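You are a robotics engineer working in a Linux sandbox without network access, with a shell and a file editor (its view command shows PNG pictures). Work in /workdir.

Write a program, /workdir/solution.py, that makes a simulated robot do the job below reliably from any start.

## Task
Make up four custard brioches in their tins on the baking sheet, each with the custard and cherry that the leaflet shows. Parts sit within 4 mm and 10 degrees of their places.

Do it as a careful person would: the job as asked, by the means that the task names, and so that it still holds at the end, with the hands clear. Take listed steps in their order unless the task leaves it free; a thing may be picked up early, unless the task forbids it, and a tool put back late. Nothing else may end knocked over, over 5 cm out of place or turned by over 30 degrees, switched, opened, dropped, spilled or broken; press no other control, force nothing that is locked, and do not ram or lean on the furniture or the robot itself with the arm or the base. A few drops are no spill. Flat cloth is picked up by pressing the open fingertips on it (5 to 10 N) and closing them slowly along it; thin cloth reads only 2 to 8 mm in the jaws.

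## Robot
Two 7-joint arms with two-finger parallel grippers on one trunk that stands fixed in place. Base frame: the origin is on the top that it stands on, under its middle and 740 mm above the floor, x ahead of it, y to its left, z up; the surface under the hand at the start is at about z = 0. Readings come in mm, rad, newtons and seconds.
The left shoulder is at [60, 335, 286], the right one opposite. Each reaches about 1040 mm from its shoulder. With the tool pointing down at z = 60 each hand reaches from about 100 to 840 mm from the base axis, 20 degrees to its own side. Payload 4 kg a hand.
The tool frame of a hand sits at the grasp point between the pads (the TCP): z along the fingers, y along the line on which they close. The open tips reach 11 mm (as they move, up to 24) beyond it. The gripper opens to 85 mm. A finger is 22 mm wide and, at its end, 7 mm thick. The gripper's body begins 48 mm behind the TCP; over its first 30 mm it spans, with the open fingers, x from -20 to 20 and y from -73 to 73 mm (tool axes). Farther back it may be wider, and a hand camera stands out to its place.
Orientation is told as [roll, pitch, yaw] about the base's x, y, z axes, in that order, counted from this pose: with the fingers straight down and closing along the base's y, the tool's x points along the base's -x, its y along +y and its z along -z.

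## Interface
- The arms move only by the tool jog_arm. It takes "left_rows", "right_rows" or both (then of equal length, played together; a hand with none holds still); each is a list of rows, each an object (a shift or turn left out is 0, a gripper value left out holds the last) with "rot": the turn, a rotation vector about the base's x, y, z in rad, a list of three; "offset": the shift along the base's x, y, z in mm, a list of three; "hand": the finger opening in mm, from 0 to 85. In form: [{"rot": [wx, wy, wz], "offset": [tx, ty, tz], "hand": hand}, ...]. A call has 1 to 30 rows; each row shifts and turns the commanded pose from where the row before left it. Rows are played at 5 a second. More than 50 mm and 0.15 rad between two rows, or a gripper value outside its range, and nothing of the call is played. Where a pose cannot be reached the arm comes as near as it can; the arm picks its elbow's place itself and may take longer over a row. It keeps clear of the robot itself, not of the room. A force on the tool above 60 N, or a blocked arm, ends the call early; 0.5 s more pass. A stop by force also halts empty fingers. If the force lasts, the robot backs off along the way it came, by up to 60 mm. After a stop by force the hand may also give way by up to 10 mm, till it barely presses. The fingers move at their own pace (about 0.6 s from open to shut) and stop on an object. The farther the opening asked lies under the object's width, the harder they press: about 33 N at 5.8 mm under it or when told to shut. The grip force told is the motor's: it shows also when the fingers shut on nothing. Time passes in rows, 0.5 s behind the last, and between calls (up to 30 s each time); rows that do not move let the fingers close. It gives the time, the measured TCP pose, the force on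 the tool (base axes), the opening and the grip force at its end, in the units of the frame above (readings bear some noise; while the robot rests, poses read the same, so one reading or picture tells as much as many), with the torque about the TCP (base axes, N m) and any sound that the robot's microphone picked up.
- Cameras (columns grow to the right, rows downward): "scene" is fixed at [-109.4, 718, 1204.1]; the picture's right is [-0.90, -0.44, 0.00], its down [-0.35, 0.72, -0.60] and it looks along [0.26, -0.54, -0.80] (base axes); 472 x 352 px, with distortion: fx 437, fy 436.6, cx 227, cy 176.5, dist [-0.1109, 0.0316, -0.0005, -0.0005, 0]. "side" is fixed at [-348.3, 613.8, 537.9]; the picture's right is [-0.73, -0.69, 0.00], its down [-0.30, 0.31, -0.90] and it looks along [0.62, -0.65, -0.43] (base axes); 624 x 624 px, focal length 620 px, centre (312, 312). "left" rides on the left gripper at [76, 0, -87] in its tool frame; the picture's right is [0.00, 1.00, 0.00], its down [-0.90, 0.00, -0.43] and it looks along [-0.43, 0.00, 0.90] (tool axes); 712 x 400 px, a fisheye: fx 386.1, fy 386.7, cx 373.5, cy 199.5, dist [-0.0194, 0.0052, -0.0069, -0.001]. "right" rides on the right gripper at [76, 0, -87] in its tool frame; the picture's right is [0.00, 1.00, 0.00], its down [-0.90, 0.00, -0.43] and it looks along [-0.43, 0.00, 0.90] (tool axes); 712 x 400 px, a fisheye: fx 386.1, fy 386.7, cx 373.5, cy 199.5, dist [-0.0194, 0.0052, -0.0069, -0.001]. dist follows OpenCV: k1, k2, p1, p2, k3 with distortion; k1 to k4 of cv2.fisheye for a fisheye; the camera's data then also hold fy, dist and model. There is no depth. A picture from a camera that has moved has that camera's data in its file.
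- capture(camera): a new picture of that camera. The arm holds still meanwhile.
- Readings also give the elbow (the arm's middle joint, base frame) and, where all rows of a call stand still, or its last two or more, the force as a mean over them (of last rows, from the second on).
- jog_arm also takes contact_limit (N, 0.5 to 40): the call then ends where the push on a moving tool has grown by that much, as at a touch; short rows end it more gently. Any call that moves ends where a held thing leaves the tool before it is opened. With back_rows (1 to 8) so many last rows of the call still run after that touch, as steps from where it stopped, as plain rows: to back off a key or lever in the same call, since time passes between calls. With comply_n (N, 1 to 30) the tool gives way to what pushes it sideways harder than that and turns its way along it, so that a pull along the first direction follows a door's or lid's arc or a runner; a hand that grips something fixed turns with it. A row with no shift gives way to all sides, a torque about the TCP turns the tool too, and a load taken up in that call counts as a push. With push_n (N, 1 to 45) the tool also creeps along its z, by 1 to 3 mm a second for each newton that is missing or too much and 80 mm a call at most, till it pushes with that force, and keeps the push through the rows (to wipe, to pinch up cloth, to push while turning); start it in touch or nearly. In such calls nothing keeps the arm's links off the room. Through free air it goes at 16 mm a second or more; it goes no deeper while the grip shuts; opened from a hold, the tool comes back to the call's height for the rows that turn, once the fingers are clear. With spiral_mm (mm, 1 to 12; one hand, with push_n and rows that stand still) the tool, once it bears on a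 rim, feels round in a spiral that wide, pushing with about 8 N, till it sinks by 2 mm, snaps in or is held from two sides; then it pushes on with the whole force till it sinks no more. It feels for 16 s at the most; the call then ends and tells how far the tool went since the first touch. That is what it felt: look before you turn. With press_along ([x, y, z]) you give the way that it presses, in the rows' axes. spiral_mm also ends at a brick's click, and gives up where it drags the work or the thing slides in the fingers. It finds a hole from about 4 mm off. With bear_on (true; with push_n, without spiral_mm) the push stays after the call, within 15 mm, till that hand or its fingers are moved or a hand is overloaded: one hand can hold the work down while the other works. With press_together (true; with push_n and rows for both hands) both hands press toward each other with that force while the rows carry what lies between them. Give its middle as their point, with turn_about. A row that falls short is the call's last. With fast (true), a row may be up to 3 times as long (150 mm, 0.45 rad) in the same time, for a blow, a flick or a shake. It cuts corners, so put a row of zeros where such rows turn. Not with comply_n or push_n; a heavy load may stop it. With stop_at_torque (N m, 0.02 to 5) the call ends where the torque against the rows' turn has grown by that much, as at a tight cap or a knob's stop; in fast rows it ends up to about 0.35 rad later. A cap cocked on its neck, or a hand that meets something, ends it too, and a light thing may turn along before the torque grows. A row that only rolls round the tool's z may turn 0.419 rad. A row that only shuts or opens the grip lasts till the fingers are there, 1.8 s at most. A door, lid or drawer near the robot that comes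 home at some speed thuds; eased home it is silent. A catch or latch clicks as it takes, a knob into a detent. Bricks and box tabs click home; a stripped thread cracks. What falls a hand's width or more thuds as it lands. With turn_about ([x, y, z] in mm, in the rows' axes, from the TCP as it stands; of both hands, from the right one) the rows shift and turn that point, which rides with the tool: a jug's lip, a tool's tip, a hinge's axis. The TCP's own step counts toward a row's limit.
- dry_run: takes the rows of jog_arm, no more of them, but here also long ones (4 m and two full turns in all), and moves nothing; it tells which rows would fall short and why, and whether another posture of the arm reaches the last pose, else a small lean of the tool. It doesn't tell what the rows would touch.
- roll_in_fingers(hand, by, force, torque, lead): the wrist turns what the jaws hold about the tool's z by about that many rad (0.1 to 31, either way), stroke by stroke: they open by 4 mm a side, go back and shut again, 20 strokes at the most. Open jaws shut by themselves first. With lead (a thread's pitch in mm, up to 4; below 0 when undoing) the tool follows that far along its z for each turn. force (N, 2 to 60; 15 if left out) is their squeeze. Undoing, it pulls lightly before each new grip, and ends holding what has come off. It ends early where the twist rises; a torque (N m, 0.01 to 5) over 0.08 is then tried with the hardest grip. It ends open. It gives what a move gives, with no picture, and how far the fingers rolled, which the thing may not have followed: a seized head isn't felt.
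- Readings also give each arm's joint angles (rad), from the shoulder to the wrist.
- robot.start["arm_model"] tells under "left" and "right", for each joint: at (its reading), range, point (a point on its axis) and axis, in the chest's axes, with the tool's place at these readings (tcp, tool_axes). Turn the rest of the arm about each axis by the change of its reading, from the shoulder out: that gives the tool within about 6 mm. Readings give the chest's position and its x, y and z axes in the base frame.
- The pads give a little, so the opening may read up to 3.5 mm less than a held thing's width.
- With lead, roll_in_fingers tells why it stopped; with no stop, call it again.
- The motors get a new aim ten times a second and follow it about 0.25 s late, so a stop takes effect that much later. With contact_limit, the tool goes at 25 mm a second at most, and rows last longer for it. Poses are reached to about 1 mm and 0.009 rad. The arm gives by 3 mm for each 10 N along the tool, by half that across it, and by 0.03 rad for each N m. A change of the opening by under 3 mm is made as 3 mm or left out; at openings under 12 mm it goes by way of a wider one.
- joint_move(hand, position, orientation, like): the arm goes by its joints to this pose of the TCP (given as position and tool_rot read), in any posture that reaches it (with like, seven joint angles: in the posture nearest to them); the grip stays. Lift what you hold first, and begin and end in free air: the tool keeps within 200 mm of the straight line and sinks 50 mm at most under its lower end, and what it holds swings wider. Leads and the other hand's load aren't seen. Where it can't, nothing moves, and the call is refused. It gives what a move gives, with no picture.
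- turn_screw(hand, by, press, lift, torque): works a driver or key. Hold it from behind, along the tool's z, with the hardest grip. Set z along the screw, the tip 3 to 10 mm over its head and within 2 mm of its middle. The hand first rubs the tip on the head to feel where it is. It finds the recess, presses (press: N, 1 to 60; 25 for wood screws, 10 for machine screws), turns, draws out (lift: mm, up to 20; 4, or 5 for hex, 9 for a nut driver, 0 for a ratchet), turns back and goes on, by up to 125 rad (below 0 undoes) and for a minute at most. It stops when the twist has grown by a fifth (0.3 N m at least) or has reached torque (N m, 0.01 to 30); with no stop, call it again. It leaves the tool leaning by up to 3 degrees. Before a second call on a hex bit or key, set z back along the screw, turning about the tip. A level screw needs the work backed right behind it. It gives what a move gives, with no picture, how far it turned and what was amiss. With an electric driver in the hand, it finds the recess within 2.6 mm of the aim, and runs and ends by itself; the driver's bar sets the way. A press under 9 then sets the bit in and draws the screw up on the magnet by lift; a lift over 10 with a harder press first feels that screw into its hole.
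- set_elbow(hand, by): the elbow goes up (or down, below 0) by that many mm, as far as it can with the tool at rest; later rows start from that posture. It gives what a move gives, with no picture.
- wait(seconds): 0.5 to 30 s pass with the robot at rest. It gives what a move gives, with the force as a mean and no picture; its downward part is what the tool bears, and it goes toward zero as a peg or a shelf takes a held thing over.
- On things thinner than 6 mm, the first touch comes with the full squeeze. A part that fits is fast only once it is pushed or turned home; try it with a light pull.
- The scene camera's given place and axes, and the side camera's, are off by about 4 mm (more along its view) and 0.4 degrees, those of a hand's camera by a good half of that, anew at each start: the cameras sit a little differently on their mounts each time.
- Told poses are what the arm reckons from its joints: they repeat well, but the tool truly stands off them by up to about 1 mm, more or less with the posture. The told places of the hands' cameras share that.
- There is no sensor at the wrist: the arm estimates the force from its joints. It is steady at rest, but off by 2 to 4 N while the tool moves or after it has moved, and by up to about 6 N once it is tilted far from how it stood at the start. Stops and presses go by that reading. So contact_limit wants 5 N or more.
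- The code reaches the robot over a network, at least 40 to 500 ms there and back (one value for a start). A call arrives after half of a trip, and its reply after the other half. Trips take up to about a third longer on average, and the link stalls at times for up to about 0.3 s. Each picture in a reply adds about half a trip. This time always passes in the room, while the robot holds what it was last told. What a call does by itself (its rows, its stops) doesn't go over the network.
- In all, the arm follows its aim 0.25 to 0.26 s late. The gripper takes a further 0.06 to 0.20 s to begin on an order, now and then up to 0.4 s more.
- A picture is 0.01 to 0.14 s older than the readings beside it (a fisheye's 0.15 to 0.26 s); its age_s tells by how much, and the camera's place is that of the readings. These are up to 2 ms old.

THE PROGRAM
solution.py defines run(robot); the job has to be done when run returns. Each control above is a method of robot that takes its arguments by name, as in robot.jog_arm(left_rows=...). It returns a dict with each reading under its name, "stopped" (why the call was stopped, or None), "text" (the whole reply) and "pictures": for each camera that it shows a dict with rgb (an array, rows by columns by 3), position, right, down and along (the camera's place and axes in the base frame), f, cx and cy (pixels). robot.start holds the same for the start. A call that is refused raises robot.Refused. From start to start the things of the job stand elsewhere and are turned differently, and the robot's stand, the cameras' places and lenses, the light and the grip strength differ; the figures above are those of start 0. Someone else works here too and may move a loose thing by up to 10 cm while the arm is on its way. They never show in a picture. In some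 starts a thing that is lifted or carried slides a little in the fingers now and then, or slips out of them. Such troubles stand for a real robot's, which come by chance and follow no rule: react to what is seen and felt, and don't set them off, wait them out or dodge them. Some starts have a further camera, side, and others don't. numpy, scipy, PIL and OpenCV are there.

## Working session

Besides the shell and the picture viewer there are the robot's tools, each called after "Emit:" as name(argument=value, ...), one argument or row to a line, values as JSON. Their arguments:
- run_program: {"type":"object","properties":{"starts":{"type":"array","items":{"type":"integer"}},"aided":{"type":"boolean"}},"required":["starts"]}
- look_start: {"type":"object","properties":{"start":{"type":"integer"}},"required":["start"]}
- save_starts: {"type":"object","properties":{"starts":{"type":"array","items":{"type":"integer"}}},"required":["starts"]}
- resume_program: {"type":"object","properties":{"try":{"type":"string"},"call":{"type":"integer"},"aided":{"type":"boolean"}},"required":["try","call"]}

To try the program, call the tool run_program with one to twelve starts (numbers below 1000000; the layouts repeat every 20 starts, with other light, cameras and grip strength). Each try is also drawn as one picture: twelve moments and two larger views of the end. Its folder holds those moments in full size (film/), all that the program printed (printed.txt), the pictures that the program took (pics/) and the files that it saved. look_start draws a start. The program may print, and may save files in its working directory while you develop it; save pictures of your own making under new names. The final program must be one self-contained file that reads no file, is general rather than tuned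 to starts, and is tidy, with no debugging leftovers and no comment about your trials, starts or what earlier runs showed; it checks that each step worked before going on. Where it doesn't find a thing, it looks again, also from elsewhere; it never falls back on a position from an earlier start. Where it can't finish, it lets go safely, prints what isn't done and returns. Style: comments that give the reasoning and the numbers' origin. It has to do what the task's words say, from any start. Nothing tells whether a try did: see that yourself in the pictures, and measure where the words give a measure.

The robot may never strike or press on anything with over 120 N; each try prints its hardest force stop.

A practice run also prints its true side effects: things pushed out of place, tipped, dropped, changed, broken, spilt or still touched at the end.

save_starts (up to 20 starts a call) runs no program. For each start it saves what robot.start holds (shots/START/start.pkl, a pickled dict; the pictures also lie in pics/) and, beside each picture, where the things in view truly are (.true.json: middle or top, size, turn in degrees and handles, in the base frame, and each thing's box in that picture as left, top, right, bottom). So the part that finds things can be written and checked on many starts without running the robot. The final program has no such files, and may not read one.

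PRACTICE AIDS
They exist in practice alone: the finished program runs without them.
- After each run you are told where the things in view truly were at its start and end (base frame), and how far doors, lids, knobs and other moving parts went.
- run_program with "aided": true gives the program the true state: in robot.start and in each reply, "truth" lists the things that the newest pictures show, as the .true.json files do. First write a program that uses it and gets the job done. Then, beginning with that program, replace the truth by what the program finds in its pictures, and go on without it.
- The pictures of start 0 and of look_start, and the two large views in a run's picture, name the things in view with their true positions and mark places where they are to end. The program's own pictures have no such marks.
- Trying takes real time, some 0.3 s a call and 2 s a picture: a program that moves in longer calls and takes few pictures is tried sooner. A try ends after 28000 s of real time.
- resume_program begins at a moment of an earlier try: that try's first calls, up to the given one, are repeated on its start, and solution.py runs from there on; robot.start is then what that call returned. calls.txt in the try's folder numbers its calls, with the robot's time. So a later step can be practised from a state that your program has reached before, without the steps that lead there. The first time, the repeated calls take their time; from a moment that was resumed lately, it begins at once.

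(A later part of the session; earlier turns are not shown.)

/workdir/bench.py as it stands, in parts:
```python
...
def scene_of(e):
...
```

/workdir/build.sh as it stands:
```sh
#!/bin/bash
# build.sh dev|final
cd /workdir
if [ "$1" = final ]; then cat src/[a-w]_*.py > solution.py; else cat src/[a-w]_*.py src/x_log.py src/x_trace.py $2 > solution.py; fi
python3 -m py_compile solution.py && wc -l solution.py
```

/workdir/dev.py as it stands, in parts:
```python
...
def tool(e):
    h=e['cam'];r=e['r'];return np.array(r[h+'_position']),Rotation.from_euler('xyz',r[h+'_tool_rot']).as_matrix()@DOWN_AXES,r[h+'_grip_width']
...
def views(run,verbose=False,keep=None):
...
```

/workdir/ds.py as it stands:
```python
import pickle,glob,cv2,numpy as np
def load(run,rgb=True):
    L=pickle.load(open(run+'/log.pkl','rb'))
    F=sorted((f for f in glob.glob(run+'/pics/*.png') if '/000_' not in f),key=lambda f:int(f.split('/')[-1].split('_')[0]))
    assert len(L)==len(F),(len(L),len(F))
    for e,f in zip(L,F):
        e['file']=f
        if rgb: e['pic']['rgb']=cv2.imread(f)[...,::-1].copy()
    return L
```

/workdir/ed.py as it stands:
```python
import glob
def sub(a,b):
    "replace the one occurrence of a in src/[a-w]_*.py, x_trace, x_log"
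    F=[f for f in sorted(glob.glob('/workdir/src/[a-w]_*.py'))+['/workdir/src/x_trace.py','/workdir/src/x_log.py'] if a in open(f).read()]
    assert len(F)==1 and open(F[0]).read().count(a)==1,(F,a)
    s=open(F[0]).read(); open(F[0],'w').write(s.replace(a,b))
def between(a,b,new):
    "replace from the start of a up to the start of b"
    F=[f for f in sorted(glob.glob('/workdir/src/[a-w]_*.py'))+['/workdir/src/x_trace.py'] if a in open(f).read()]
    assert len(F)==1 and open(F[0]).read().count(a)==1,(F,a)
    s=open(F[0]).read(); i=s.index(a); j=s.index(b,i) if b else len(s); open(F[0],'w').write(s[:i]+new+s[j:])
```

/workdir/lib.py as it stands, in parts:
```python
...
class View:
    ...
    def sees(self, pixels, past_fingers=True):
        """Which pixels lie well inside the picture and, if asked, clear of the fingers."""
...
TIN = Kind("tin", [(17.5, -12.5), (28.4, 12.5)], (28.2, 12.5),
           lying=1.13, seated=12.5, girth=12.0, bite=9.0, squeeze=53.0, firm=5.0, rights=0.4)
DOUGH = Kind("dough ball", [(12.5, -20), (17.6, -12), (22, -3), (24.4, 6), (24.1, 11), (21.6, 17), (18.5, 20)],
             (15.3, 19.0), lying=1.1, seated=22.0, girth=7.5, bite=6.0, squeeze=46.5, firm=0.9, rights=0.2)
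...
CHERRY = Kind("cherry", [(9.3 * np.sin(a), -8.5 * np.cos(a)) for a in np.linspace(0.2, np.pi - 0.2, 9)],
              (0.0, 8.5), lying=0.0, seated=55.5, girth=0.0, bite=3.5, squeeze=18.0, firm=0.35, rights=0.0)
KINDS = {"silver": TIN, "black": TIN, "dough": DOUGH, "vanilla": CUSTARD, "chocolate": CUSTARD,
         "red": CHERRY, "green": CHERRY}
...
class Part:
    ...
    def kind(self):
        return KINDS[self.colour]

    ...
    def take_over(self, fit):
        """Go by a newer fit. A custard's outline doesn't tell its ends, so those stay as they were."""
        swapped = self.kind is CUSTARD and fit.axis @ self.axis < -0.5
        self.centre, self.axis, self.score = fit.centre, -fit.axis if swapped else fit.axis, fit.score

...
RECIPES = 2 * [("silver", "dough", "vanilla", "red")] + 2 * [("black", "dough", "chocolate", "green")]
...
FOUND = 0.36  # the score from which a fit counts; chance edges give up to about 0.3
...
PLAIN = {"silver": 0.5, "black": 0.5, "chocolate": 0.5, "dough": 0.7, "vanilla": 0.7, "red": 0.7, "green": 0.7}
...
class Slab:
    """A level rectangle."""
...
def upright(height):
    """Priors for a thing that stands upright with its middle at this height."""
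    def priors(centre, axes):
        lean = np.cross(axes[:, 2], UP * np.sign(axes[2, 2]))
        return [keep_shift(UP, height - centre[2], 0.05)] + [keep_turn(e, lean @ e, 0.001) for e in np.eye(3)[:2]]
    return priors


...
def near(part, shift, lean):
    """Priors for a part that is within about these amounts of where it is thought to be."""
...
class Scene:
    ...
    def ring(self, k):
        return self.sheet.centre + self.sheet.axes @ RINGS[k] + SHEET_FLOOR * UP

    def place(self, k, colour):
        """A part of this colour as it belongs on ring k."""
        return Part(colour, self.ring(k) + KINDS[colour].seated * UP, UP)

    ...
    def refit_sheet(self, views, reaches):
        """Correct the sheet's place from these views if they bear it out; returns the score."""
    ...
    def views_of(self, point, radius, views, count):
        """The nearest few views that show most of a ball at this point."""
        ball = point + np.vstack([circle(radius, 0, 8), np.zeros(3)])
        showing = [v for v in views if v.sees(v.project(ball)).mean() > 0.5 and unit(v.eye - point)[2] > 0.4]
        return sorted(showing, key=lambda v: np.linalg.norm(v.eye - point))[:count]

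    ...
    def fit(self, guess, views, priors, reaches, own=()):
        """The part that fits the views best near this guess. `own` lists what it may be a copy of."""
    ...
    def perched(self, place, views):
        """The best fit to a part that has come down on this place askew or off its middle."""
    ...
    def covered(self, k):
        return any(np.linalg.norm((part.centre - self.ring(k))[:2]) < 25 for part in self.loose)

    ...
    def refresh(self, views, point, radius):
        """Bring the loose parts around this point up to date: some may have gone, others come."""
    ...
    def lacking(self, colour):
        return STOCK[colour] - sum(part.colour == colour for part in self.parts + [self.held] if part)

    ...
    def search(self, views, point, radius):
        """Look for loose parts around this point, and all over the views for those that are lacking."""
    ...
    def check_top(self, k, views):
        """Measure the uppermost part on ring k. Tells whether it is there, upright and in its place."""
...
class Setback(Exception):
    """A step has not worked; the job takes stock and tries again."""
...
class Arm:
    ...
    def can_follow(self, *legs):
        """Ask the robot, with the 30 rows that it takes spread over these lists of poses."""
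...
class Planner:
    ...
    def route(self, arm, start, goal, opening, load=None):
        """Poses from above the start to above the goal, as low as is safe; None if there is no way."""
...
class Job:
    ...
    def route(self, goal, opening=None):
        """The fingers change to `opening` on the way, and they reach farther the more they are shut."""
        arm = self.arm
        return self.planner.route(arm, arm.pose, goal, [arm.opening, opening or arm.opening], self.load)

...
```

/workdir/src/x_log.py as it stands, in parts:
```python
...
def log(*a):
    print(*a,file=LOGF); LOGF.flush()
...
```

```bash
cd /workdir; for s in 627 633; do grep -n "DROP\|SETBACK\| take \|FAKE\|set_down [lr]" runs/022_start$s/log.txt | cut -c1-150 | sed -n 1,16p; done; grep -n -B6 -A1 "didn't get there" runs/022_start6{26,29,33}/log.txt | cut -c14-260
```

```text
22: #21 t38 take silver tin@[233.9, 258.2, 24.5] t0 az-12 s0.68 silver tin@[293.0, -150.7, 29.0] t0 az0 s0.00 True
30:  #38 t71 set_down right [295.75, -150.6, 52.8, 0.0, 0.15] o82 c0.1
31:      DROP silver tin [295.7, -150.2, 97.0, -0.0, 0.1]
35:   !! SETBACK the part has slipped out of the fingers
41: #56 t88 take silver tin@[469.8, 225.8, 24.5] t0 az-135 s0.68 silver tin@[293.4, -150.9, 29.0] t0 az0 s0.00 True
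50:  #76 t116 set_down left [295.24, -149.23, 52.5, 0.0, 0.0] o82 c0.0
52:   !! SETBACK the silver tin met something on its way down
57:  #86 t129 set_down left [399.05, 188.75, 48.05, 0.0, 0.0] o82 c0.2
63: #102 t149 take silver tin@[398.8, 188.8, 24.5] t0 az0 s0.66 silver tin@[294.9, -149.3, 29.0] t0 az0 s0.00 True
71:  #119 t171 set_down left [296.06, -149.48, 53.0, 0.0, -0.0] o82 c0.0
72:      DROP silver tin [316.1, -149.0, 98.8, 0.0, -0.0]
76:   !! SETBACK the part has slipped out of the fingers
82: #137 t190 take silver tin@[285.4, -152.7, 37.6] t65 az30 s0.54 silver tin@[294.9, -149.1, 29.0] t0 az0 s0.00 True
87:  !! SETBACK the silver tin isn't where it was
95: #159 t211 take silver tin@[510.4, -369.6, 33.2] t64 az-4 s0.51 silver tin@[394.6, -248.5, 29.0] t0 az0 s0.00 True
110:   !! SETBACK the fingers didn't get hold of the silver tin
22: #21 t38 take silver tin@[315.9, 80.8, 24.5] t0 az47 s0.64 silver tin@[295.5, -49.6, 29.0] t0 az0 s0.00 True
30:  #39 t70 set_down right [295.11, -49.18, 52.49, 0.0, 0.0] o82 c0.0
31:      DROP silver tin [294.9, -49.0, 97.9, 0.0, 0.0]
35:   !! SETBACK the part has slipped out of the fingers
41: #57 t87 take silver tin@[337.5, 358.0, 24.5] t0 az-9 s0.68 silver tin@[295.4, -49.0, 29.0] t0 az0 s0.00 True
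50:  #77 t114 set_down left [297.77, -49.36, 52.7, 0.0, 0.15] o82 c0.1
55: #84 t124 take silver tin@[413.7, -562.0, 33.2] t64 az-176 s0.58 silver tin@[395.8, -149.3, 29.0] t0 az0 s0.00 True
60:  !! SETBACK the silver tin isn't where it was
64: #105 t146 take silver tin@[179.4, -520.4, 33.2] t64 az-174 s0.36 silver tin@[395.8, -149.3, 29.0] t0 az0 s0.00 True
68:  !! SETBACK the silver tin isn't where it was
72: #124 t162 take silver tin@[316.4, -579.3, 21.1] t64 az-20 s0.53 silver tin@[395.8, -149.3, 29.0] t0 az0 s0.00 True
76:  !! SETBACK the silver tin isn't where it was
80: #143 t178 take silver tin@[426.4, -582.1, 21.1] t64 az-27 s0.49 silver tin@[395.8, -149.3, 29.0] t0 az0 s0.00 True
84:  !! SETBACK the silver tin isn't where it was
95: #171 t209 take black tin@[457.6, 257.6, 24.5] t0 az-127 s0.71 black tin@[396.0, -49.9, 29.0] t0 az0 s0.00 True
104:  #190 t234 set_down left [396.69, -49.31, 52.5, 0.0, 0.0] o82 c0.0
t626/log.txt-29-   refit_sheet -> 0.67 [345.7, -199.9] -0.0
t626/log.txt-30-  #38 t66 set_down right [295.54, -149.93, 52.79, 0.0, 0.0] o82 c0.2
t626/log.txt-31-      DROP silver tin [295.4, -150.2, 98.2, -0.0, 0.0]
t626/log.txt-32-    firmness -> w53.6 f0.08
t626/log.txt-33-    firmness -> w53.6 f0.00
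t626/log.txt-34-    measure_load -> load [-0.2, 0.0, 23.3] [-0.17, 0.05, -0.98] seen [0.2, 2.8, 23.7] s0.36 w53.6 f0.0 TRUE [0.4, 0.3, 69.2] tilt 0 vs 10
t626/log.txt:35:   !! SETBACK the arm didn't get there
t626/log.txt-36-#46 t75 recover 0

t629/log.txt-56-   refit_sheet -> 0.63 [346.0, -49.9] 0.1
t629/log.txt-57-  #99 t121 set_down left [395.75, -99.98, 52.4, 0.52, -0.0] o82 c0.0
t629/log.txt-58-      DROP silver tin [411.8, -90.2, 97.3, 0.5, 0.0]
t629/log.txt-59-    firmness -> w53.4 f0.15
t629/log.txt-60-    firmness -> w53.4 f0.20
t629/log.txt-61-    measure_load -> load [-0.3, 0.0, 22.9] [-0.0, 0.0, -1.0] seen [-0.1, 1.0, 23.1] s0.39 w53.4 f0.2 TRUE [1.0, -0.5, 62.2] tilt 0 vs 0
t629/log.txt:62:   !! SETBACK the arm didn't get there
t629/log.txt-63-#107 t129 recover 1

t633/log.txt-423-   check_top -> True dough ball n1 off [2.2, 2.5] s0.57 tilt 0.0 s0.57 [true err [0.8, 0.9, -4.5] tilt 0]
t633/log.txt-424-  #930 t1086 set_down right [297.35, -47.83, 83.8, 0.0, 0.01] o51 c0.1
t633/log.txt-425-      DROP vanilla custard [311.0, -48.3, 109.4, -0.0, 0.0]
t633/log.txt-426-    firmness -> w24.8 f0.08
t633/log.txt-427-    firmness -> w24.8 f0.08
t633/log.txt-428-    measure_load -> load [1.8, 0.0, 25.4] [0.25, -0.02, -0.97] seen [2.3, -0.2, 25.8] s0.80 w24.8 f0.0 TRUE [-4.2, 0.2, 35.4] tilt 0 vs 14
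t633/log.txt:429:   !! SETBACK the arm didn't get there
t633/log.txt-430-#938 t1095 recover 0
```

```bash
cd /workdir && n=$(grep -n "nowhere" runs/022_start627/log.txt | head -1 | cut -d: -f1); sed -n $((n-22)),$((n+6))p runs/022_start627/log.txt | cut -c1-250; cat > held2.py <<'E'
import re,glob,numpy as np,sys
H=[];N=[]
for f in sorted(r for a in sys.argv[1:] for r in glob.glob('runs/'+a+'*/log.txt')):
    for l in open(f):
        m=re.search(r'measure_load -> load (\[.*?\]) .* s([\d.]+) w([\d.]+) f([\d.]+) TRUE (\[.*?\])',l)
        if m:
            d=np.linalg.norm(np.subtract(eval(m[1]),eval(m[5])));(H if d<8 else N).append((float(m[2]),float(m[3]),float(m[4]),round(d),f[5:17]))
print(len(H),sorted(H)[:12]);print(len(N),sorted(N)[-12:])
E
python3 held2.py 019 020 021 022
```

```text
   examine -> chocolate custard@[293.3, -253.7, 58.1] t29 az80 s0.61 [true err [-1.7, -2.7, 0.1] tilt 0]
  #1122 t1360 park
   refresh -> chocolate custard@[293.4, -253.0, 58.0] t30 az80 s0.52 [true err [-1.6, -2.0, -0.0] tilt 0] lacking {}
  #1130 t1377 close_on chocolate custard@[293.4, -253.0, 58.0] t30 az80 s0.52 left [293.76, -251.05, 84.7, -1.74, 0.0] o51 c4.0
   #1131 jog_arm STOP None ['left hand out of reach, approached as far as the arm can: row 1 (row 1: joint 7 at its end (1 is at the shoulder); short by 4.0 mm and 0.017 rad)']
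   #1133 jog_arm STOP None ['left hand out of reach, approached as far as the arm can: row 1 (row 1: joint 7 at its end (1 is at the shoulder); short by 5.0 mm and 0.017 rad)']
    firmness -> w25.5 f0.42
    firmness -> w25.5 f0.45
   close_on -> w25.5 f0.7
 #1141 t1390 leave 3 False
   #1142 dry: left hand would fall short: row 1 (row 1: joint 7 at its end (1 is at the shoulder); short by 4.0 mm and 0.017 rad; another posture of the arm reaches the last pose)
   #1143 dry: left hand would fall short: row 1 (row 1: joint 7 at its end (1 is at the shoulder); short by 4.0 mm and 0.017 rad; another posture of the arm reaches the last pose)
   #1144 dry: left hand would fall short: row 1 (row 1: joint 7 at its end (1 is at the shoulder); short by 4.0 mm and 0.017 rad; another posture of the arm reaches the last pose)
   #1145 dry: left hand would fall short: row 1 (row 1: joint 7 at its end (1 is at the shoulder); short by 4.0 mm and 0.017 rad; another posture of the arm reaches the last pose)
   #1146 dry: left hand would fall short: row 1 (row 1: joint 7 at its end (1 is at the shoulder); short by 4.0 mm and 0.017 rad; another posture of the arm reaches the last pose)
   #1147 dry: left hand would fall short: row 1 (row 1: joint 7 at its end (1 is at the shoulder); short by 4.0 mm and 0.017 rad; another posture of the arm reaches the last pose)
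   #1148 dry: left hand would fall short: row 1 (row 1: joint 7 at its end (1 is at the shoulder); short by 3.0 mm and 0.017 rad; another posture of the arm reaches the last pose)
   #1149 dry: left hand would fall short: row 1 (row 1: joint 7 at its end (1 is at the shoulder); short by 4.0 mm and 0.017 rad; another posture of the arm reaches the last pose)
   #1150 dry: left hand would fall short: row 1 (row 1: joint 7 at its end (1 is at the shoulder); short by 4.0 mm and 0.017 rad; another posture of the arm reaches the last pose)
   #1151 dry: left hand would fall short: row 1 (row 1: joint 7 at its end (1 is at the shoulder); short by 5.0 mm and 0.017 rad; another posture of the arm reaches the last pose)
   #1152 dry: left hand would fall short: row 1 (row 1: joint 7 at its end (1 is at the shoulder); short by 3.0 mm and 0.017 rad; another posture of the arm reaches the last pose)
   #1153 dry: left hand would fall short: row 1 (row 1: joint 7 at its end (1 is at the shoulder); short by 4.0 mm and 0.017 rad; another posture of the arm reaches the last pose)
  !! SETBACK there is nowhere to put the chocolate custard
#1153 t1390 recover 3
 #1153 t1390 leave 3 False
   #1154 dry: left hand would fall short: row 1 (row 1: joint 7 at its end (1 is at the shoulder); short by 4.0 mm and 0.017 rad; another posture of the arm reaches the last pose)
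   #1155 dry: left hand would fall short: row 1 (row 1: joint 7 at its end (1 is at the shoulder); short by 4.0 mm and 0.017 rad; another posture of the arm reaches the last pose)
   #1156 dry: left hand would fall short: row 1 (row 1: joint 7 at its end (1 is at the shoulder); short by 4.0 mm and 0.017 rad; another posture of the arm reaches the last pose)
   #1157 dry: left hand would fall short: row 1 (row 1: joint 7 at its end (1 is at the shoulder); short by 4.0 mm and 0.017 rad; another posture of the arm reaches the last pose)
802 [(0.15, 56.0, 17.1, 1, '020_start519'), (0.22, 56.0, 6.2, 2, '022_start626'), (0.29, 56.0, 18.3, 2, '020_start506'), (0.31, 55.6, 17.5, 2, '019_start406'), (0.32, 45.9, 1.0, 5, '021_start610'), (0.32, 47.4, 1.2, 8, '020_start514'), (0.33, 46.1, 0.9, 5, '021_start611'), (0.34, 25.5, 0.7, 0, '022_start603'), (0.34, 45.7, 1.0, 4, '019_start408'), (0.39, 55.7, 5.3, 1, '021_start617'), (0.4, 56.1, 18.5, 1, '019_start417'), (0.41, 45.2, 1.7, 1, '021_start603')]
131 [(0.96, 18.1, 1.2, 337, '019_start412'), (0.96, 18.1, 1.4, 337, '019_start412'), (0.96, 18.1, 1.5, 337, '019_start412'), (0.96, 18.3, 0.4, 336, '019_start412'), (0.96, 18.3, 0.6, 158, '019_start412'), (0.96, 18.3, 0.6, 309, '019_start413'), (0.96, 18.5, 0.6, 137, '019_start415'), (0.97, 17.9, 0.8, 139, '020_start514'), (0.97, 18.1, 0.2, 336, '019_start412'), (0.97, 18.1, 0.6, 337, '019_start412'), (0.97, 18.3, 0.2, 337, '019_start412'), (0.97, 18.3, 0.2, 337, '019_start412')]
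```

```bash
cd /workdir && for r in 020_start519 020_start506 021_start610 020_start514 021_start611 022_start603; do grep -n -B1 -A4 "measure_load.* s0\.[123][0-9] w.* f\(0\.[5-9]\|[1-9]\)" runs/$r/log.txt | grep -v "firmness" | cut -c1-210 | head -6; echo; done; cat held.py | head -30
```

```text
123- #191 t217 leave 3 False
124:   measure_load -> load [7.3, 0.0, 17.5] [-0.64, 0.0, -0.77] seen [6.1, 0.4, 16.8] s0.15 w56.0 f17.1 TRUE [6.6, 0.2, 17.9] tilt 22 vs 22
125-   refresh ->  lacking {}
126-  #196 t220 set_down left [432.58, 223.56, 49.7, 0.52, -0.3] o82 c2.0
127-   set_down -> miss [0.72, 0.44, 0.5, 0.0, 0.0]
128-#202 t229 advance 3

66- #123 t184 leave 3 False
67:   measure_load -> load [6.0, 0.0, 19.0] [-0.53, 0.01, -0.85] seen [5.8, -0.6, 18.9] s0.29 w56.0 f18.3 TRUE [5.0, -0.5, 20.2] tilt 11 vs 11
68-   refresh ->  lacking {}
69-  #128 t189 set_down left [398.6, 188.97, 48.17, 0.52, -0.35] o82 c1.4
70-   set_down -> miss [0.0, 0.23, -0.57, 0.0, -0.01]
71-#136 t202 advance 3

168- #367 t511 leave 3 False
169:   measure_load -> load [-4.8, 0.0, 17.3] [0.66, -0.0, -0.75] seen [-5.2, 1.8, 17.1] s0.32 w45.9 f1.0 TRUE [-7.6, 0.4, 21.1] tilt 8 vs 5
170-   refresh ->  lacking {}
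171-  #372 t516 set_down right [449.29, 38.44, 50.59, -1.05, 0.62] o74 c2.9
172-   set_down -> miss [0.11, 0.56, -0.59, 0.0, -0.0]
173-#380 t529 advance 3

134- #283 t385 leave 3 False
135:   measure_load -> load [5.7, 0.0, 16.9] [-0.8, -0.0, -0.59] seen [5.0, 0.7, 16.5] s0.32 w47.4 f1.2 TRUE [2.4, 0.3, 23.8] tilt 7 vs 5
136-   refresh ->  lacking {}
137-  #289 t396 set_down left [348.68, -326.88, 49.21, -0.52, -0.84] o74 c5.2
138-   set_down -> miss [0.52, -0.02, -0.51, -0.0, 0.0]
139-#297 t408 advance 3

195- #404 t551 leave 3 False
196:   measure_load -> load [-7.9, 0.0, 11.0] [0.99, 0.0, 0.11] seen [-7.7, -1.3, 11.2] s0.21 w46.7 f0.7 TRUE [-12.1, -0.2, 20.8] tilt 67 vs 94
197-   refresh ->  lacking {}
198-  #409 t555 set_down right [229.38, 40.59, 48.64, 0.52, 0.03] o74 c12.1
200-   set_down -> miss [0.02, -0.29, -0.44, -0.01, -0.01]
--

276:   measure_load -> load [-3.7, 0.0, 23.4] [0.98, -0.0, 0.19] seen [-3.1, 0.3, 23.8] s0.34 w25.5 f0.7 TRUE [-4.0, 0.1, 23.6] tilt 92 vs 89
277-   refresh ->  lacking {}
278-  #540 t601 set_down left [431.94, 293.75, 48.87, 0.0, 0.19] o51 c10.6
280-   set_down -> miss [-0.14, 0.15, 0.13, 0.01, -0.0]

# in-hand sightings vs truth, tool frame
from bench import *
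def one(run):
    rng=np.random.default_rng(0);R=[]
    for e in views(run,keep=lambda e:e['tag'] in('close_on','leave','set_down') and e['truth'] and tool(e)[2]<58):
        at,ax,w=tool(e);sc=scene_of(e)
        c=[p for p in sc.loose if np.linalg.norm(p.centre-at-ax[:,2]*22)<12 and abs(w-p.kind.squeeze)<5 and p.t['tilt']<4]
        if not c: continue
        p=c[0];p.centre=np.array(p.t['centre'],float);sc.loose.remove(p);sc.held=p;v=e['v']
        g=p.moved(p.centre+rng.uniform(-1,1,3),UP)
        out=[]
        for pri in (near(g,4,0.25),near(g,abs(ax)@[3,0.7,3] if 0 else 2,0.1),HELD(g,ax)):
            f=sc.fit(g,[v],pri,(7,5,4,3,2,1.5,1.5,1),[p]); out.append([*((f.centre-p.centre)@ax),*((f.axis-UP)@ax)[:2]*57,f.score])
        R.append((p.colour,e['tag'],run[-3:],e['n'],np.array(out)))
    return R
def HELD(g,ax):
    def pri(c,a):
        back=np.cross(a[:,2],g.axis)
        return [keep_shift(e,(g.centre-c)@e,s) for e,s in zip(ax.T,(4,4,4))]+[keep_turn(e,back@e,s) for e,s in zip(ax.T,(0.03,0.1,0.03))]
    return pri
if __name__=='__main__':
    R=sum(Pool(2).map(one,sum((sorted(glob.glob('runs/'+a+'*')) for a in sys.argv[1:]),[])),[])
    pickle.dump(R,open('/tmp/held.pkl','wb'))
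    np.set_printoptions(precision=1,suppress=True,linewidth=200)
    for c in KINDS:
        for tag in ('close_on','leave'):
            A=np.array([r[4] for r in R if r[0]==c and r[1]==tag])
            if len(A): print('%-9s %-8s n%2d'%(c,tag,len(A)),*['\n      mean %s sd %s max %s s%.2f'%(A[:,k,:5].mean(0),A[:,k,:5].std(0),abs(A[:,k,:5]).max(0),A[:,k,5].min()) for k in (0,2)])
```

```bash
cd /workdir && cat > t34.py <<'E'
# perched() on empty seats (survey, check_sheet views); seat-free score in hover views; height noise in 3 views
from dev import *
from bench import scene_of
from multiprocessing import Pool
import sys
def build(e,sh=None):
    sc=scene_of(e)
    if sc.sheet.centre[0]>2000: return None
    sc.board=Slab(sc.sheet.centre,0,np.array([180,400.]))
    for k in range(4):
        S=sorted([p for p in sc.loose if np.linalg.norm((p.centre-sc.ring(k))[:2])<6 and abs(p.centre[2]-16.5-p.kind.seated)<1.3],key=lambda p:p.centre[2])
        sc.stacks[k]=S;sc.loose=[p for p in sc.loose if p not in S]
    return sc
def one(run):
    R=[]
    L=views(run,keep=lambda e:e['truth'])
    E=L[:12];e=[e for e in E if any('sheet' in t['name'] for t in e['truth'])][0];sc=build(e);V=[e['v'] for e in E]
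    sc.refit_sheet(V,(3,2,1.5))
    for k in range(4):
        for c in('silver','black'):
            pl=sc.place(k,c);R.append(('survey '+c,sc.perched(pl,sc.views_of(pl.centre,28,V,3)).score))
    C=[e for e in L if e['tag']=='check_sheet']
    for i in range(0,min(len(C),9)-2,3):
        sc=build(C[i+1]);V=[e['v'] for e in C[i:i+3]]
        if not sc: continue
        for k in range(4):
            st=sc.stacks[k]
            if not st: continue
            if len(st)<4:
                pl=sc.place(k,RECIPES[k][len(st)]);R.append(('check '+pl.colour,sc.perched(pl,V).score))
            p=st[-1];pl=sc.place(k,p.colour)
            seen=sc.fit(pl,V,upright(pl.centre[2]),(5,4,3,2,1.5,1.5),[p])
            f=sc.fit(seen,V,near(seen,(3,3,5),0.2),(4,3,2,1.5,1.5),[p]);R.append(('dz '+p.colour,f.centre[2]-pl.centre[2]));R.append(('tilt '+p.colour,f.tilt))
    for e in L:
        if e['tag']=='leave' and tool(e)[2]<59:
            sc=build(e)
            if not sc: continue
            v=e['v'];H=[p for p in sc.loose if np.linalg.norm(p.centre-v.tool_at)<35]
            if not H: continue
            sc.loose.remove(H[0]);sc.held=H[0]
            k=min(range(4),key=lambda k:np.linalg.norm((sc.ring(k)-H[0].centre)[:2]))
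            if np.linalg.norm((sc.ring(k)-H[0].centre)[:2])<60 and len(sc.stacks[k])<4 and RECIPES[k][len(sc.stacks[k])]==H[0].colour:
                pl=sc.place(k,H[0].colour);R.append(('free '+pl.colour,sc.fit(pl,[v],upright(pl.centre[2]),(4,3,2,1.5,1.5)).score))
    return R
if __name__=='__main__':
    R=sum(Pool(2).map(one,sorted(glob.glob('runs/020*'))),[])
    for c in sorted({r[0] for r in R}):
        s=np.array([r[1] for r in R if r[0]==c]);print('%-18s n%3d'%(c,len(s)),np.percentile(s,(0,10,50,90,100)).round(2))
E
python3 t34.py
```

```text
check chocolate    n 24 [0. 0. 0. 0. 0.]
check dough        n 54 [0. 0. 0. 0. 0.]
check green        n 18 [0. 0. 0. 0. 0.]
check red          n 18 [0. 0. 0. 0. 0.]
check vanilla      n 24 [0. 0. 0. 0. 0.]
dz black           n 26 [-2.19 -1.48 -1.04 -0.52 -0.2 ]
dz chocolate       n 18 [-2.   -1.11 -0.37  0.49  1.05]
dz dough           n 48 [-0.59 -0.4   0.25  0.96  1.48]
dz silver          n 28 [-1.08 -0.27  0.69  1.15  1.63]
dz vanilla         n 18 [-2.41 -0.83  0.07  0.82  2.16]
free black         n 25 [0. 0. 0. 0. 0.]
free chocolate     n 27 [0. 0. 0. 0. 0.]
free dough         n 48 [0. 0. 0. 0. 0.]
free green         n 13 [0. 0. 0. 0. 0.]
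free red           n 25 [0. 0. 0. 0. 0.]
free silver        n 24 [0.24 0.26 0.31 0.37 0.42]
free vanilla       n 24 [0. 0. 0. 0. 0.]
survey black       n 48 [0. 0. 0. 0. 0.]
survey silver      n 48 [0.35 0.39 0.44 0.49 0.69]
tilt black         n 26 [0.   0.01 0.01 0.03 0.05]
tilt chocolate     n 18 [0.   0.03 0.05 0.12 0.17]
tilt dough         n 48 [0.   0.   0.01 0.02 0.06]
tilt silver        n 28 [0.   0.01 0.03 0.04 0.05]
tilt vanilla       n 18 [0.01 0.01 0.03 0.05 0.09]
```

```bash
cd /workdir && python3 - <<'E'
from ed import sub,between
sub('''        self.held = None

    @property
    def parts(self):''','''        self.held = None
        self.untouched = True  # till a part has been lifted, nothing can have fallen onto the sheet

    @property
    def parts(self):''')
sub('''self.lacking(colour) > 0 and any(self.stacks) and not self.covered(k):''','''self.lacking(colour) > 0 and not self.untouched and not self.covered(k):''')
sub('''        self.scene.loose.remove(part)
        load = part.in_frame''','''        self.scene.loose.remove(part)
        self.scene.untouched = False
        load = part.in_frame''')
between('''        # The task allows 4 mm and 0.17 rad. One view''','''        if good:
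            part.take_over(seen)''','''        # The task allows 4 mm and 0.17 rad. One view can only catch what is plainly wrong; several
        # measure to about 0.5 mm across, 0.8 mm in height and 0.03 rad, and that much is kept back.
        good = seen.score > FOUND and seen.stands and off < (3.5 if len(views) > 1 else 5.5)
        if good and len(views) > 1:
            raised, leaning = (self.fit(seen, views, near(seen, (3, 3, height), lean), (4, 3, 2, 1.5, 1.5), [part])
                               for height, lean in ((5, 0.01), (1, 0.2)))
            good = abs(raised.centre[2] - place.centre[2]) < 3.2 and (part.kind is CHERRY or leaning.tilt < 0.14)
''')
sub('''    def adopt(self, k, views):''','''    def seat_ready(self, k, kind, view):
        """Measure what a part of this kind is to go into on ring k. Tells whether it is there and empty."""
        there = self.check_top(k, [view]) if self.stacks[k] else self.refit_sheet([view], (4, 3, 2, 1.5)) > FOUND
        places = [self.place(k, colour) for colour in KINDS if KINDS[colour] is kind]
        return there and all(self.fit(place, [view], upright(place.centre[2]), (4, 3, 2, 1.5, 1.5)).score < PLAIN[place.colour]
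                             for place in places)

    def adopt(self, k, views):''')
between('''            if seating:
                if not (scene.check_top(k, [view])''','''        else:
            raise Setback(f"the place for the''','''            if not seating:
                scene.refresh([view], part.centre, 80)
            elif not scene.seat_ready(k, part.kind, view):
                raise Setback(f"the seat for the {self.load} isn't as it was")
''')
sub('''self.arm.can_follow(route + [stance.pose])''','''self.arm.can_follow(route[1:] + [stance.pose])''')
between('''    def can_follow(self, *legs):''','''        try:
            return "fall short"''','''    def can_follow(self, poses):
        """Ask the robot, with the 30 rows that it takes spread over these poses."""
        some = [poses[k] for k in np.unique(np.linspace(len(poses) - 1, 0, 30).round().astype(int))]
''')
sub('''arm.can_follow(route) else''','''arm.can_follow(route[1:]) else''')
E
grep -n "can_follow" src/*.py; sed -i 's/n\.tilt//' t34.py; python3 - <<'E'
import re
s=open('/workdir/t34.py').read()
s=s.replace("f=sc.fit(seen,V,near(seen,(3,3,5),0.2),(4,3,2,1.5,1.5),[p]);R.append(('dz '+p.colour,f.centre[2]-pl.centre[2]));R.append(('tilt '+p.colour,f.tilt))","f=sc.fit(seen,V,near(seen,(3,3,5),0.01),(4,3,2,1.5,1.5),[p]);R.append(('dz '+p.colour,f.centre[2]-pl.centre[2]));R.append(('tilt '+p.colour,sc.fit(seen,V,near(seen,(3,3,1),0.2),(4,3,2,1.5,1.5),[p]).tilt));R.append(('tiltb '+p.colour,sc.fit(seen,V,near(seen,(3,3,1),0.2),(3,2,1.5,1.5),[p]).tilt));R.append(('s '+p.colour,seen.score))")
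s=s.replace("min(len(C),9)-2","len(C)-2").replace("glob.glob('runs/020*')","glob.glob('runs/020*')+glob.glob('runs/021_start61*')").replace("    for k in range(4):\n        for c in('silver','black'):","    for k in range(0):\n        for c in('silver','black'):").replace("if len(st)<4:","if 0:").replace("if e['tag']=='leave' and","if 0 and")
s=s.replace("            if not st: continue\n","            if not st or (k==3 and len(sc.stacks[0])==4): continue\n")
open('/workdir/t35.py','w').write(s)
E
python3 t35.py
```

```text
src/e_arm.py:139:    def can_follow(self, poses):
src/g_job.py:77:            if route and self.arm.can_follow(route[1:] + [stance.pose]):
src/g_job.py:268:            self.travel(past if route and arm.can_follow(route[1:]) else release.pose)
dz black           n 36 [-2.09 -1.86 -0.94 -0.31  0.15]
dz chocolate       n 49 [-3.07 -1.38 -0.38  0.43  1.74]
dz dough           n 68 [-0.81 -0.38  0.38  1.02  1.49]
dz green           n 16 [-0.35 -0.14  0.31  1.38  1.49]
dz red             n 37 [-0.95 -0.47  0.29  1.11  1.17]
dz silver          n 36 [-0.98 -0.09  0.85  1.67  2.59]
dz vanilla         n 51 [-2.4  -0.91  0.13  1.    2.2 ]
s black            n 36 [0.6  0.67 0.73 0.76 0.78]
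s chocolate        n 49 [0.43 0.46 0.54 0.61 0.65]
s dough            n 68 [0.78 0.83 0.86 0.87 0.89]
s green            n 16 [0.89 0.89 0.95 0.96 0.96]
s red              n 37 [0.87 0.92 0.94 0.96 0.98]
s silver           n 36 [0.56 0.57 0.67 0.74 0.75]
s vanilla          n 51 [0.   0.73 0.82 0.86 0.88]
tilt black         n 36 [0.   0.   0.01 0.03 0.05]
tilt chocolate     n 49 [0.01 0.03 0.06 0.14 0.18]
tilt dough         n 68 [0.   0.   0.01 0.02 0.06]
tilt green         n 16 [0.01 0.02 0.04 0.06 0.07]
tilt red           n 37 [0.01 0.02 0.05 0.07 0.1 ]
tilt silver        n 36 [0.   0.01 0.03 0.05 0.05]
tilt vanilla       n 51 [0.   0.01 0.03 0.05 0.08]
tiltb black        n 36 [0.   0.   0.01 0.03 0.05]
tiltb chocolate    n 49 [0.02 0.02 0.05 0.12 0.18]
tiltb dough        n 68 [0.   0.   0.01 0.02 0.05]
tiltb green        n 16 [0.02 0.02 0.04 0.07 0.07]
tiltb red          n 37 [0.   0.02 0.03 0.07 0.09]
tiltb silver       n 36 [0.   0.01 0.03 0.05 0.05]
tiltb vanilla      n 51 [0.   0.01 0.03 0.05 0.07]
```

```bash
cd /workdir && grep -h "check_top -> False" runs/020*/log.txt runs/021*/log.txt runs/022_start60*/log.txt runs/022_start62[689]/log.txt runs/022_start632/log.txt | cut -c1-140; grep -h "check_top -> True choc.* n3" runs/02[012]*/log.txt | sed 's/.*tilt \([0-9.]*\) s.*/\1/' | sort -n | tail -12 | tr '\n' ' '; grep -h "check_top -> True choc.* n3" runs/02[012]*/log.txt | wc -l
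```

```text
   check_top -> False vanilla custard n1 off [-3.8, -2.7] s0.78 tilt 0.0 s0.78 [true err [0.4, -0.1, -0.0] tilt 0]
  check_top -> False vanilla custard n3 off [0.3, -0.5] s0.86 tilt 180.0 s0.86 [true err [-1.2, 0.2, 0.0] tilt 0]
  check_top -> False chocolate custard n3 off [1.3, 0.1] s0.48 tilt 8.6 s0.52 [true err [-1.1, -0.1, -0.0] tilt 0]
  check_top -> False chocolate custard n3 off [1.5, -0.9] s0.44 tilt 10.7 s0.53 [true err [-1.0, 1.0, -0.0] tilt 0]
  check_top -> False chocolate custard n3 off [1.6, -1.3] s0.51 tilt 10.1 s0.57 [true err [-0.9, 0.6, -0.0] tilt 0]
   check_top -> False chocolate custard n1 off [-0.9, 0.4] s0.77 tilt 180.0 s0.77 [true err [1.4, -0.8, 0.0] tilt 180]
   check_top -> False chocolate custard n3 off [-2.5, 0.3] s0.68 tilt 180.0 s0.68 [true err [0.2, -1.1, 0.0] tilt 180]
   check_top -> False chocolate custard n3 off [-1.5, 0.7] s0.61 tilt 180.0 s0.61 [true err [1.1, -0.7, 0.0] tilt 180]
   check_top -> False chocolate custard n3 off [0.1, -0.8] s0.50 tilt 8.7 s0.55 [true err [-0.8, 0.6, -0.0] tilt 0]
   check_top -> False vanilla custard n1 off [3.5, -3.9] s0.73 tilt 0.0 s0.73 [true err [0.9, -1.4, -0.0] tilt 0]
   check_top -> False chocolate custard n3 off [0.9, -1.1] s0.46 tilt 10.1 s0.50 [true err [0.3, -1.4, -0.0] tilt 0]
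   check_top -> False chocolate custard n3 off [1.6, 0.2] s0.49 tilt 8.7 s0.56 [true err [1.0, -0.1, 0.0] tilt 0]
  check_top -> False chocolate custard n3 off [-0.6, -1.1] s0.50 tilt 11.5 s0.52 [true err [1.2, -1.5, -0.0] tilt 0]
  check_top -> False vanilla custard n3 off [0.6, -1.0] s0.89 tilt 180.0 s0.89 [true err [-2.5, 0.9, -0.0] tilt 0]
  check_top -> False chocolate custard n3 off [1.9, -1.8] s0.51 tilt 9.7 s0.57 [true err [-1.2, 1.3, -0.0] tilt 0]
  check_top -> False chocolate custard n3 off [2.0, -2.0] s0.55 tilt 9.1 s0.63 [true err [-1.1, 1.1, -0.0] tilt 0]
4.2 4.3 4.3 4.5 4.9 5.2 5.4 5.5 6.5 6.8 7.0 8.0 67
```

```bash
cd /workdir && grep -B1 -A4 "check_top -> False vanilla custard n3" runs/02[012]*/log.txt | cut -c6-220 | grep -i "vanilla" | head -12; cat faces.py
```

```text
020_start509/log.txt-   tell_ends -> vanilla custard@[393.8, -99.8, 58.0] t179 az33 s0.86 [true err [-1.2, 0.2, 0.0] tilt 0] 0.06/-0.86 -9.00/-0.82 -0.01/-0.82
020_start509/log.txt:  check_top -> False vanilla custard n3 off [0.3, -0.5] s0.86 tilt 180.0 s0.86 [true err [-1.2, 0.2, 0.0] tilt 0]
020_start509/log.txt-   tell_ends -> vanilla custard@[394.1, -99.4, 58.0] t0 az161 s0.80 [true err [-0.9, 0.6, -0.0] tilt 0] 0.24/+0.97 0.16/+0.91 0.13/+0.92
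020_start509/log.txt-  check_top -> True vanilla custard n3 off [0.6, -0.1] s0.80 tilt 1.0 s0.80 [true err [-0.9, 0.6, -0.0] tilt 0]
022_start627/log.txt-    tell_ends -> vanilla custard@[294.2, -151.3, 58.0] t179 az77 s0.56 [true err [-0.8, 0.7, -6.0] tilt 0] 0.06/-1.00 0.27/-0.97 0.07/-0.87
022_start627/log.txt:   check_top -> False vanilla custard n3 off [0.7, -0.4] s0.56 tilt 180.0 s0.56 [true err [-0.8, 0.7, -6.0] tilt 0]
022_start627/log.txt-    tell_ends -> vanilla custard@[295.6, -152.6, 58.0] t0 az-22 s0.47 [true err [0.6, -0.6, -6.0] tilt 0] 0.39/+0.97 -0.00/+0.91 0.16/+0.91
022_start627/log.txt-   check_top -> True vanilla custard n3 off [2.1, -1.7] s0.47 tilt 4.1 s0.50 [true err [0.6, -0.6, -6.0] tilt 0]
022_start629/log.txt-   tell_ends -> vanilla custard@[393.5, -100.1, 58.0] t179 az20 s0.89 [true err [-2.5, 0.9, -0.0] tilt 0] 0.11/-0.86 -9.00/-0.83 -9.00/-0.83
022_start629/log.txt:  check_top -> False vanilla custard n3 off [0.6, -1.0] s0.89 tilt 180.0 s0.89 [true err [-2.5, 0.9, -0.0] tilt 0]
022_start629/log.txt-   tell_ends -> vanilla custard@[393.9, -99.9, 58.0] t0 az58 s0.84 [true err [-2.1, 1.1, -0.0] tilt 0] 0.41/+0.97 0.32/+0.91 0.31/+0.92
022_start629/log.txt-  check_top -> True vanilla custard n3 off [1.0, -0.8] s0.84 tilt 0.0 s0.85 [true err [-2.1, 1.1, -0.0] tilt 0]
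# rectified end faces of custards on end -> /tmp/faces.pkl
from bench import *
G=np.arange(-15,15.1,0.5)
def one(run):
    R=[]
    def ok(e): return e['tag']!='survey' and e['truth'] and any('custard' in t['name'] and (t['tilt']<4 or t['tilt']>176) and e.shows(t['centre'],30) and np.linalg.norm(e.eye-t['centre'])<230 for t in e['truth'])
    for e in views(run,keep=ok):
        sc=scene_of(e);v=e['v']
        for p in sc.loose:
            if p.kind is not CUSTARD or 4<p.t['tilt']<176 or np.linalg.norm(v.eye-p.centre)>230 or not sc.in_plain_view(p,v): continue
            if any(q is not p and np.linalg.norm((q.centre-p.centre)[:2])<8 and q.centre[2]>p.centre[2] for q in sc.loose): continue
            if np.linalg.norm(p.centre-v.tool_at)<35 and v.opening<30: continue
            f=sc.fit(p,[v],upright(p.centre[2]),(4,3,2,1.5,1.5),[p])
            if np.linalg.norm(f.centre-p.centre)>3: continue
            top=f.centre+11*UP;a=heading_of(v.eye-top)
            P=top+G[:,None,None]*level(a)+G[None,:,None]*level(a+np.pi/2)
            R.append(dict(run=run[-3:],n=e['n'],colour=p.colour,up=p.t['tilt']<90,z=p.centre[2],el=unit(v.eye-top)[2],d=np.linalg.norm(v.eye-top),patch=v.sample(v.rgb,v.project(P)),old=f.dimple(v),tag=e['tag'],score=f.score))
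    return R
if __name__=='__main__':
    runs=[r for a in sys.argv[2:] for r in sorted(glob.glob('runs/'+a+'*'))]
    out=Pool(2).map(one,runs);print([o and len(o) for o in out]);R=[x for o in out if o for x in o]
    pickle.dump(R,open(sys.argv[1],'wb'))
    for c in('chocolate','vanilla'):
        for up in (1,0):
            for lo,hi in((0,40),(40,80)):
                s=[r['old'] for r in R if r['old'] is not None and r['colour']==c and r['up']==up and lo<r['z']<hi]
                if s: print(c,up,lo,len(s),np.percentile(s,(0,2,10,50,90,98,100)).round(2))
```

```bash
cd /workdir && python3 - <<'E'
from ed import sub,between
sub('''        if end @ toward < 0.72 or not view.sees(pixels).all():''','''        if end @ toward < 0.72 or np.linalg.norm(view.eye - self.centre) > 230 or not view.sees(pixels).all():''')
sub('''            good = abs(raised.centre[2] - place.centre[2]) < 3.2 and (part.kind is CHERRY or leaning.tilt < 0.14)
''','''            # A custard's lean shows less well, but it stands flat or else hangs on the dough's lip at 0.4 rad.
            good = raised.centre[2] < place.centre[2] + 3.2 and (leaning.tilt < 0.14 if part.kind in (TIN, DOUGH) else leaning.stands)
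''')
E
./build.sh dev src/x_drop.py; grep -n "DROP\|SETBACK" runs/022_start632/log.txt | cut -c1-120;  grep -n -B9 "slipped" runs/022_start632/log.txt | grep -v "DROP" | grep -A9 "close_on [a-z]" | cut -c1-200 | head -40
```

```text
2077 solution.py
48:  !! SETBACK the black tin isn't where it was
61:      DROP black tin [381.6, -17.7, 97.6, 0.5, 0.0]
65:   !! SETBACK the part has slipped out of the fingers
86:      DROP black tin [302.6, -119.1, 97.8, -0.0, 0.0]
90:   !! SETBACK the part has slipped out of the fingers
131:  !! SETBACK the part has slipped out of the fingers
198:   !! SETBACK the part has slipped out of the fingers
338:      DROP green cherry [394.9, -60.4, 112.1, -0.5, -0.0]
342:  !! SETBACK the part has slipped out of the fingers
191-  #363 t398 close_on dough ball@[226.3, -431.0, 32.0] t0 az-27 s0.77 right [228.52, -432.29, 56.11, -0.52, 0.15] o74 c2.2
192-    firmness -> w46.6 f0.88
193-    firmness -> w46.6 f0.98
194-   #376 jog_arm STOP stopped in row 4 (right hand): the held thing left the tool; the commanded pose is now the measured one []
195-    firmness -> w46.2 f0.05
196-    firmness -> w46.2 f0.05
197-    measure_load -> load [-1.1, 0.0, 24.1] [0.15, -0.0, -0.99] seen [-0.5, -0.3, 24.5] s0.08 w46.2 f0.0 TRUE [-9.0, -1.7, 71.5] tilt 0 vs 0
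198:   !! SETBACK the part has slipped out of the fingers
--
333-   refresh -> green cherry@[228.6, -248.8, 20.3] t0 az120 s0.97 [true err [1.6, 0.2, -0.7] tilt 0] lacking {}
334-  #660 t712 close_on green cherry@[228.6, -248.8, 20.3] t0 az120 s0.97 left [228.59, -248.82, 40.91, -0.52, 0.0] o44 c0.4
335-    firmness -> w18.5 f0.65
336-   close_on -> w18.5 f1.0
337- #666 t720 leave 2 True
339-   firmness -> w18.1 f0.05
340-   firmness -> w18.1 f0.05
341-   measure_load -> load [0.1, 0.0, 20.6] [0.0, -0.0, -1.0] seen [2.7, -0.8, 22.4] s0.00 w18.1 f0.0 TRUE [-7.7, -7.5, 87.0] tilt 111 vs 0
342:  !! SETBACK the part has slipped out of the fingers
```

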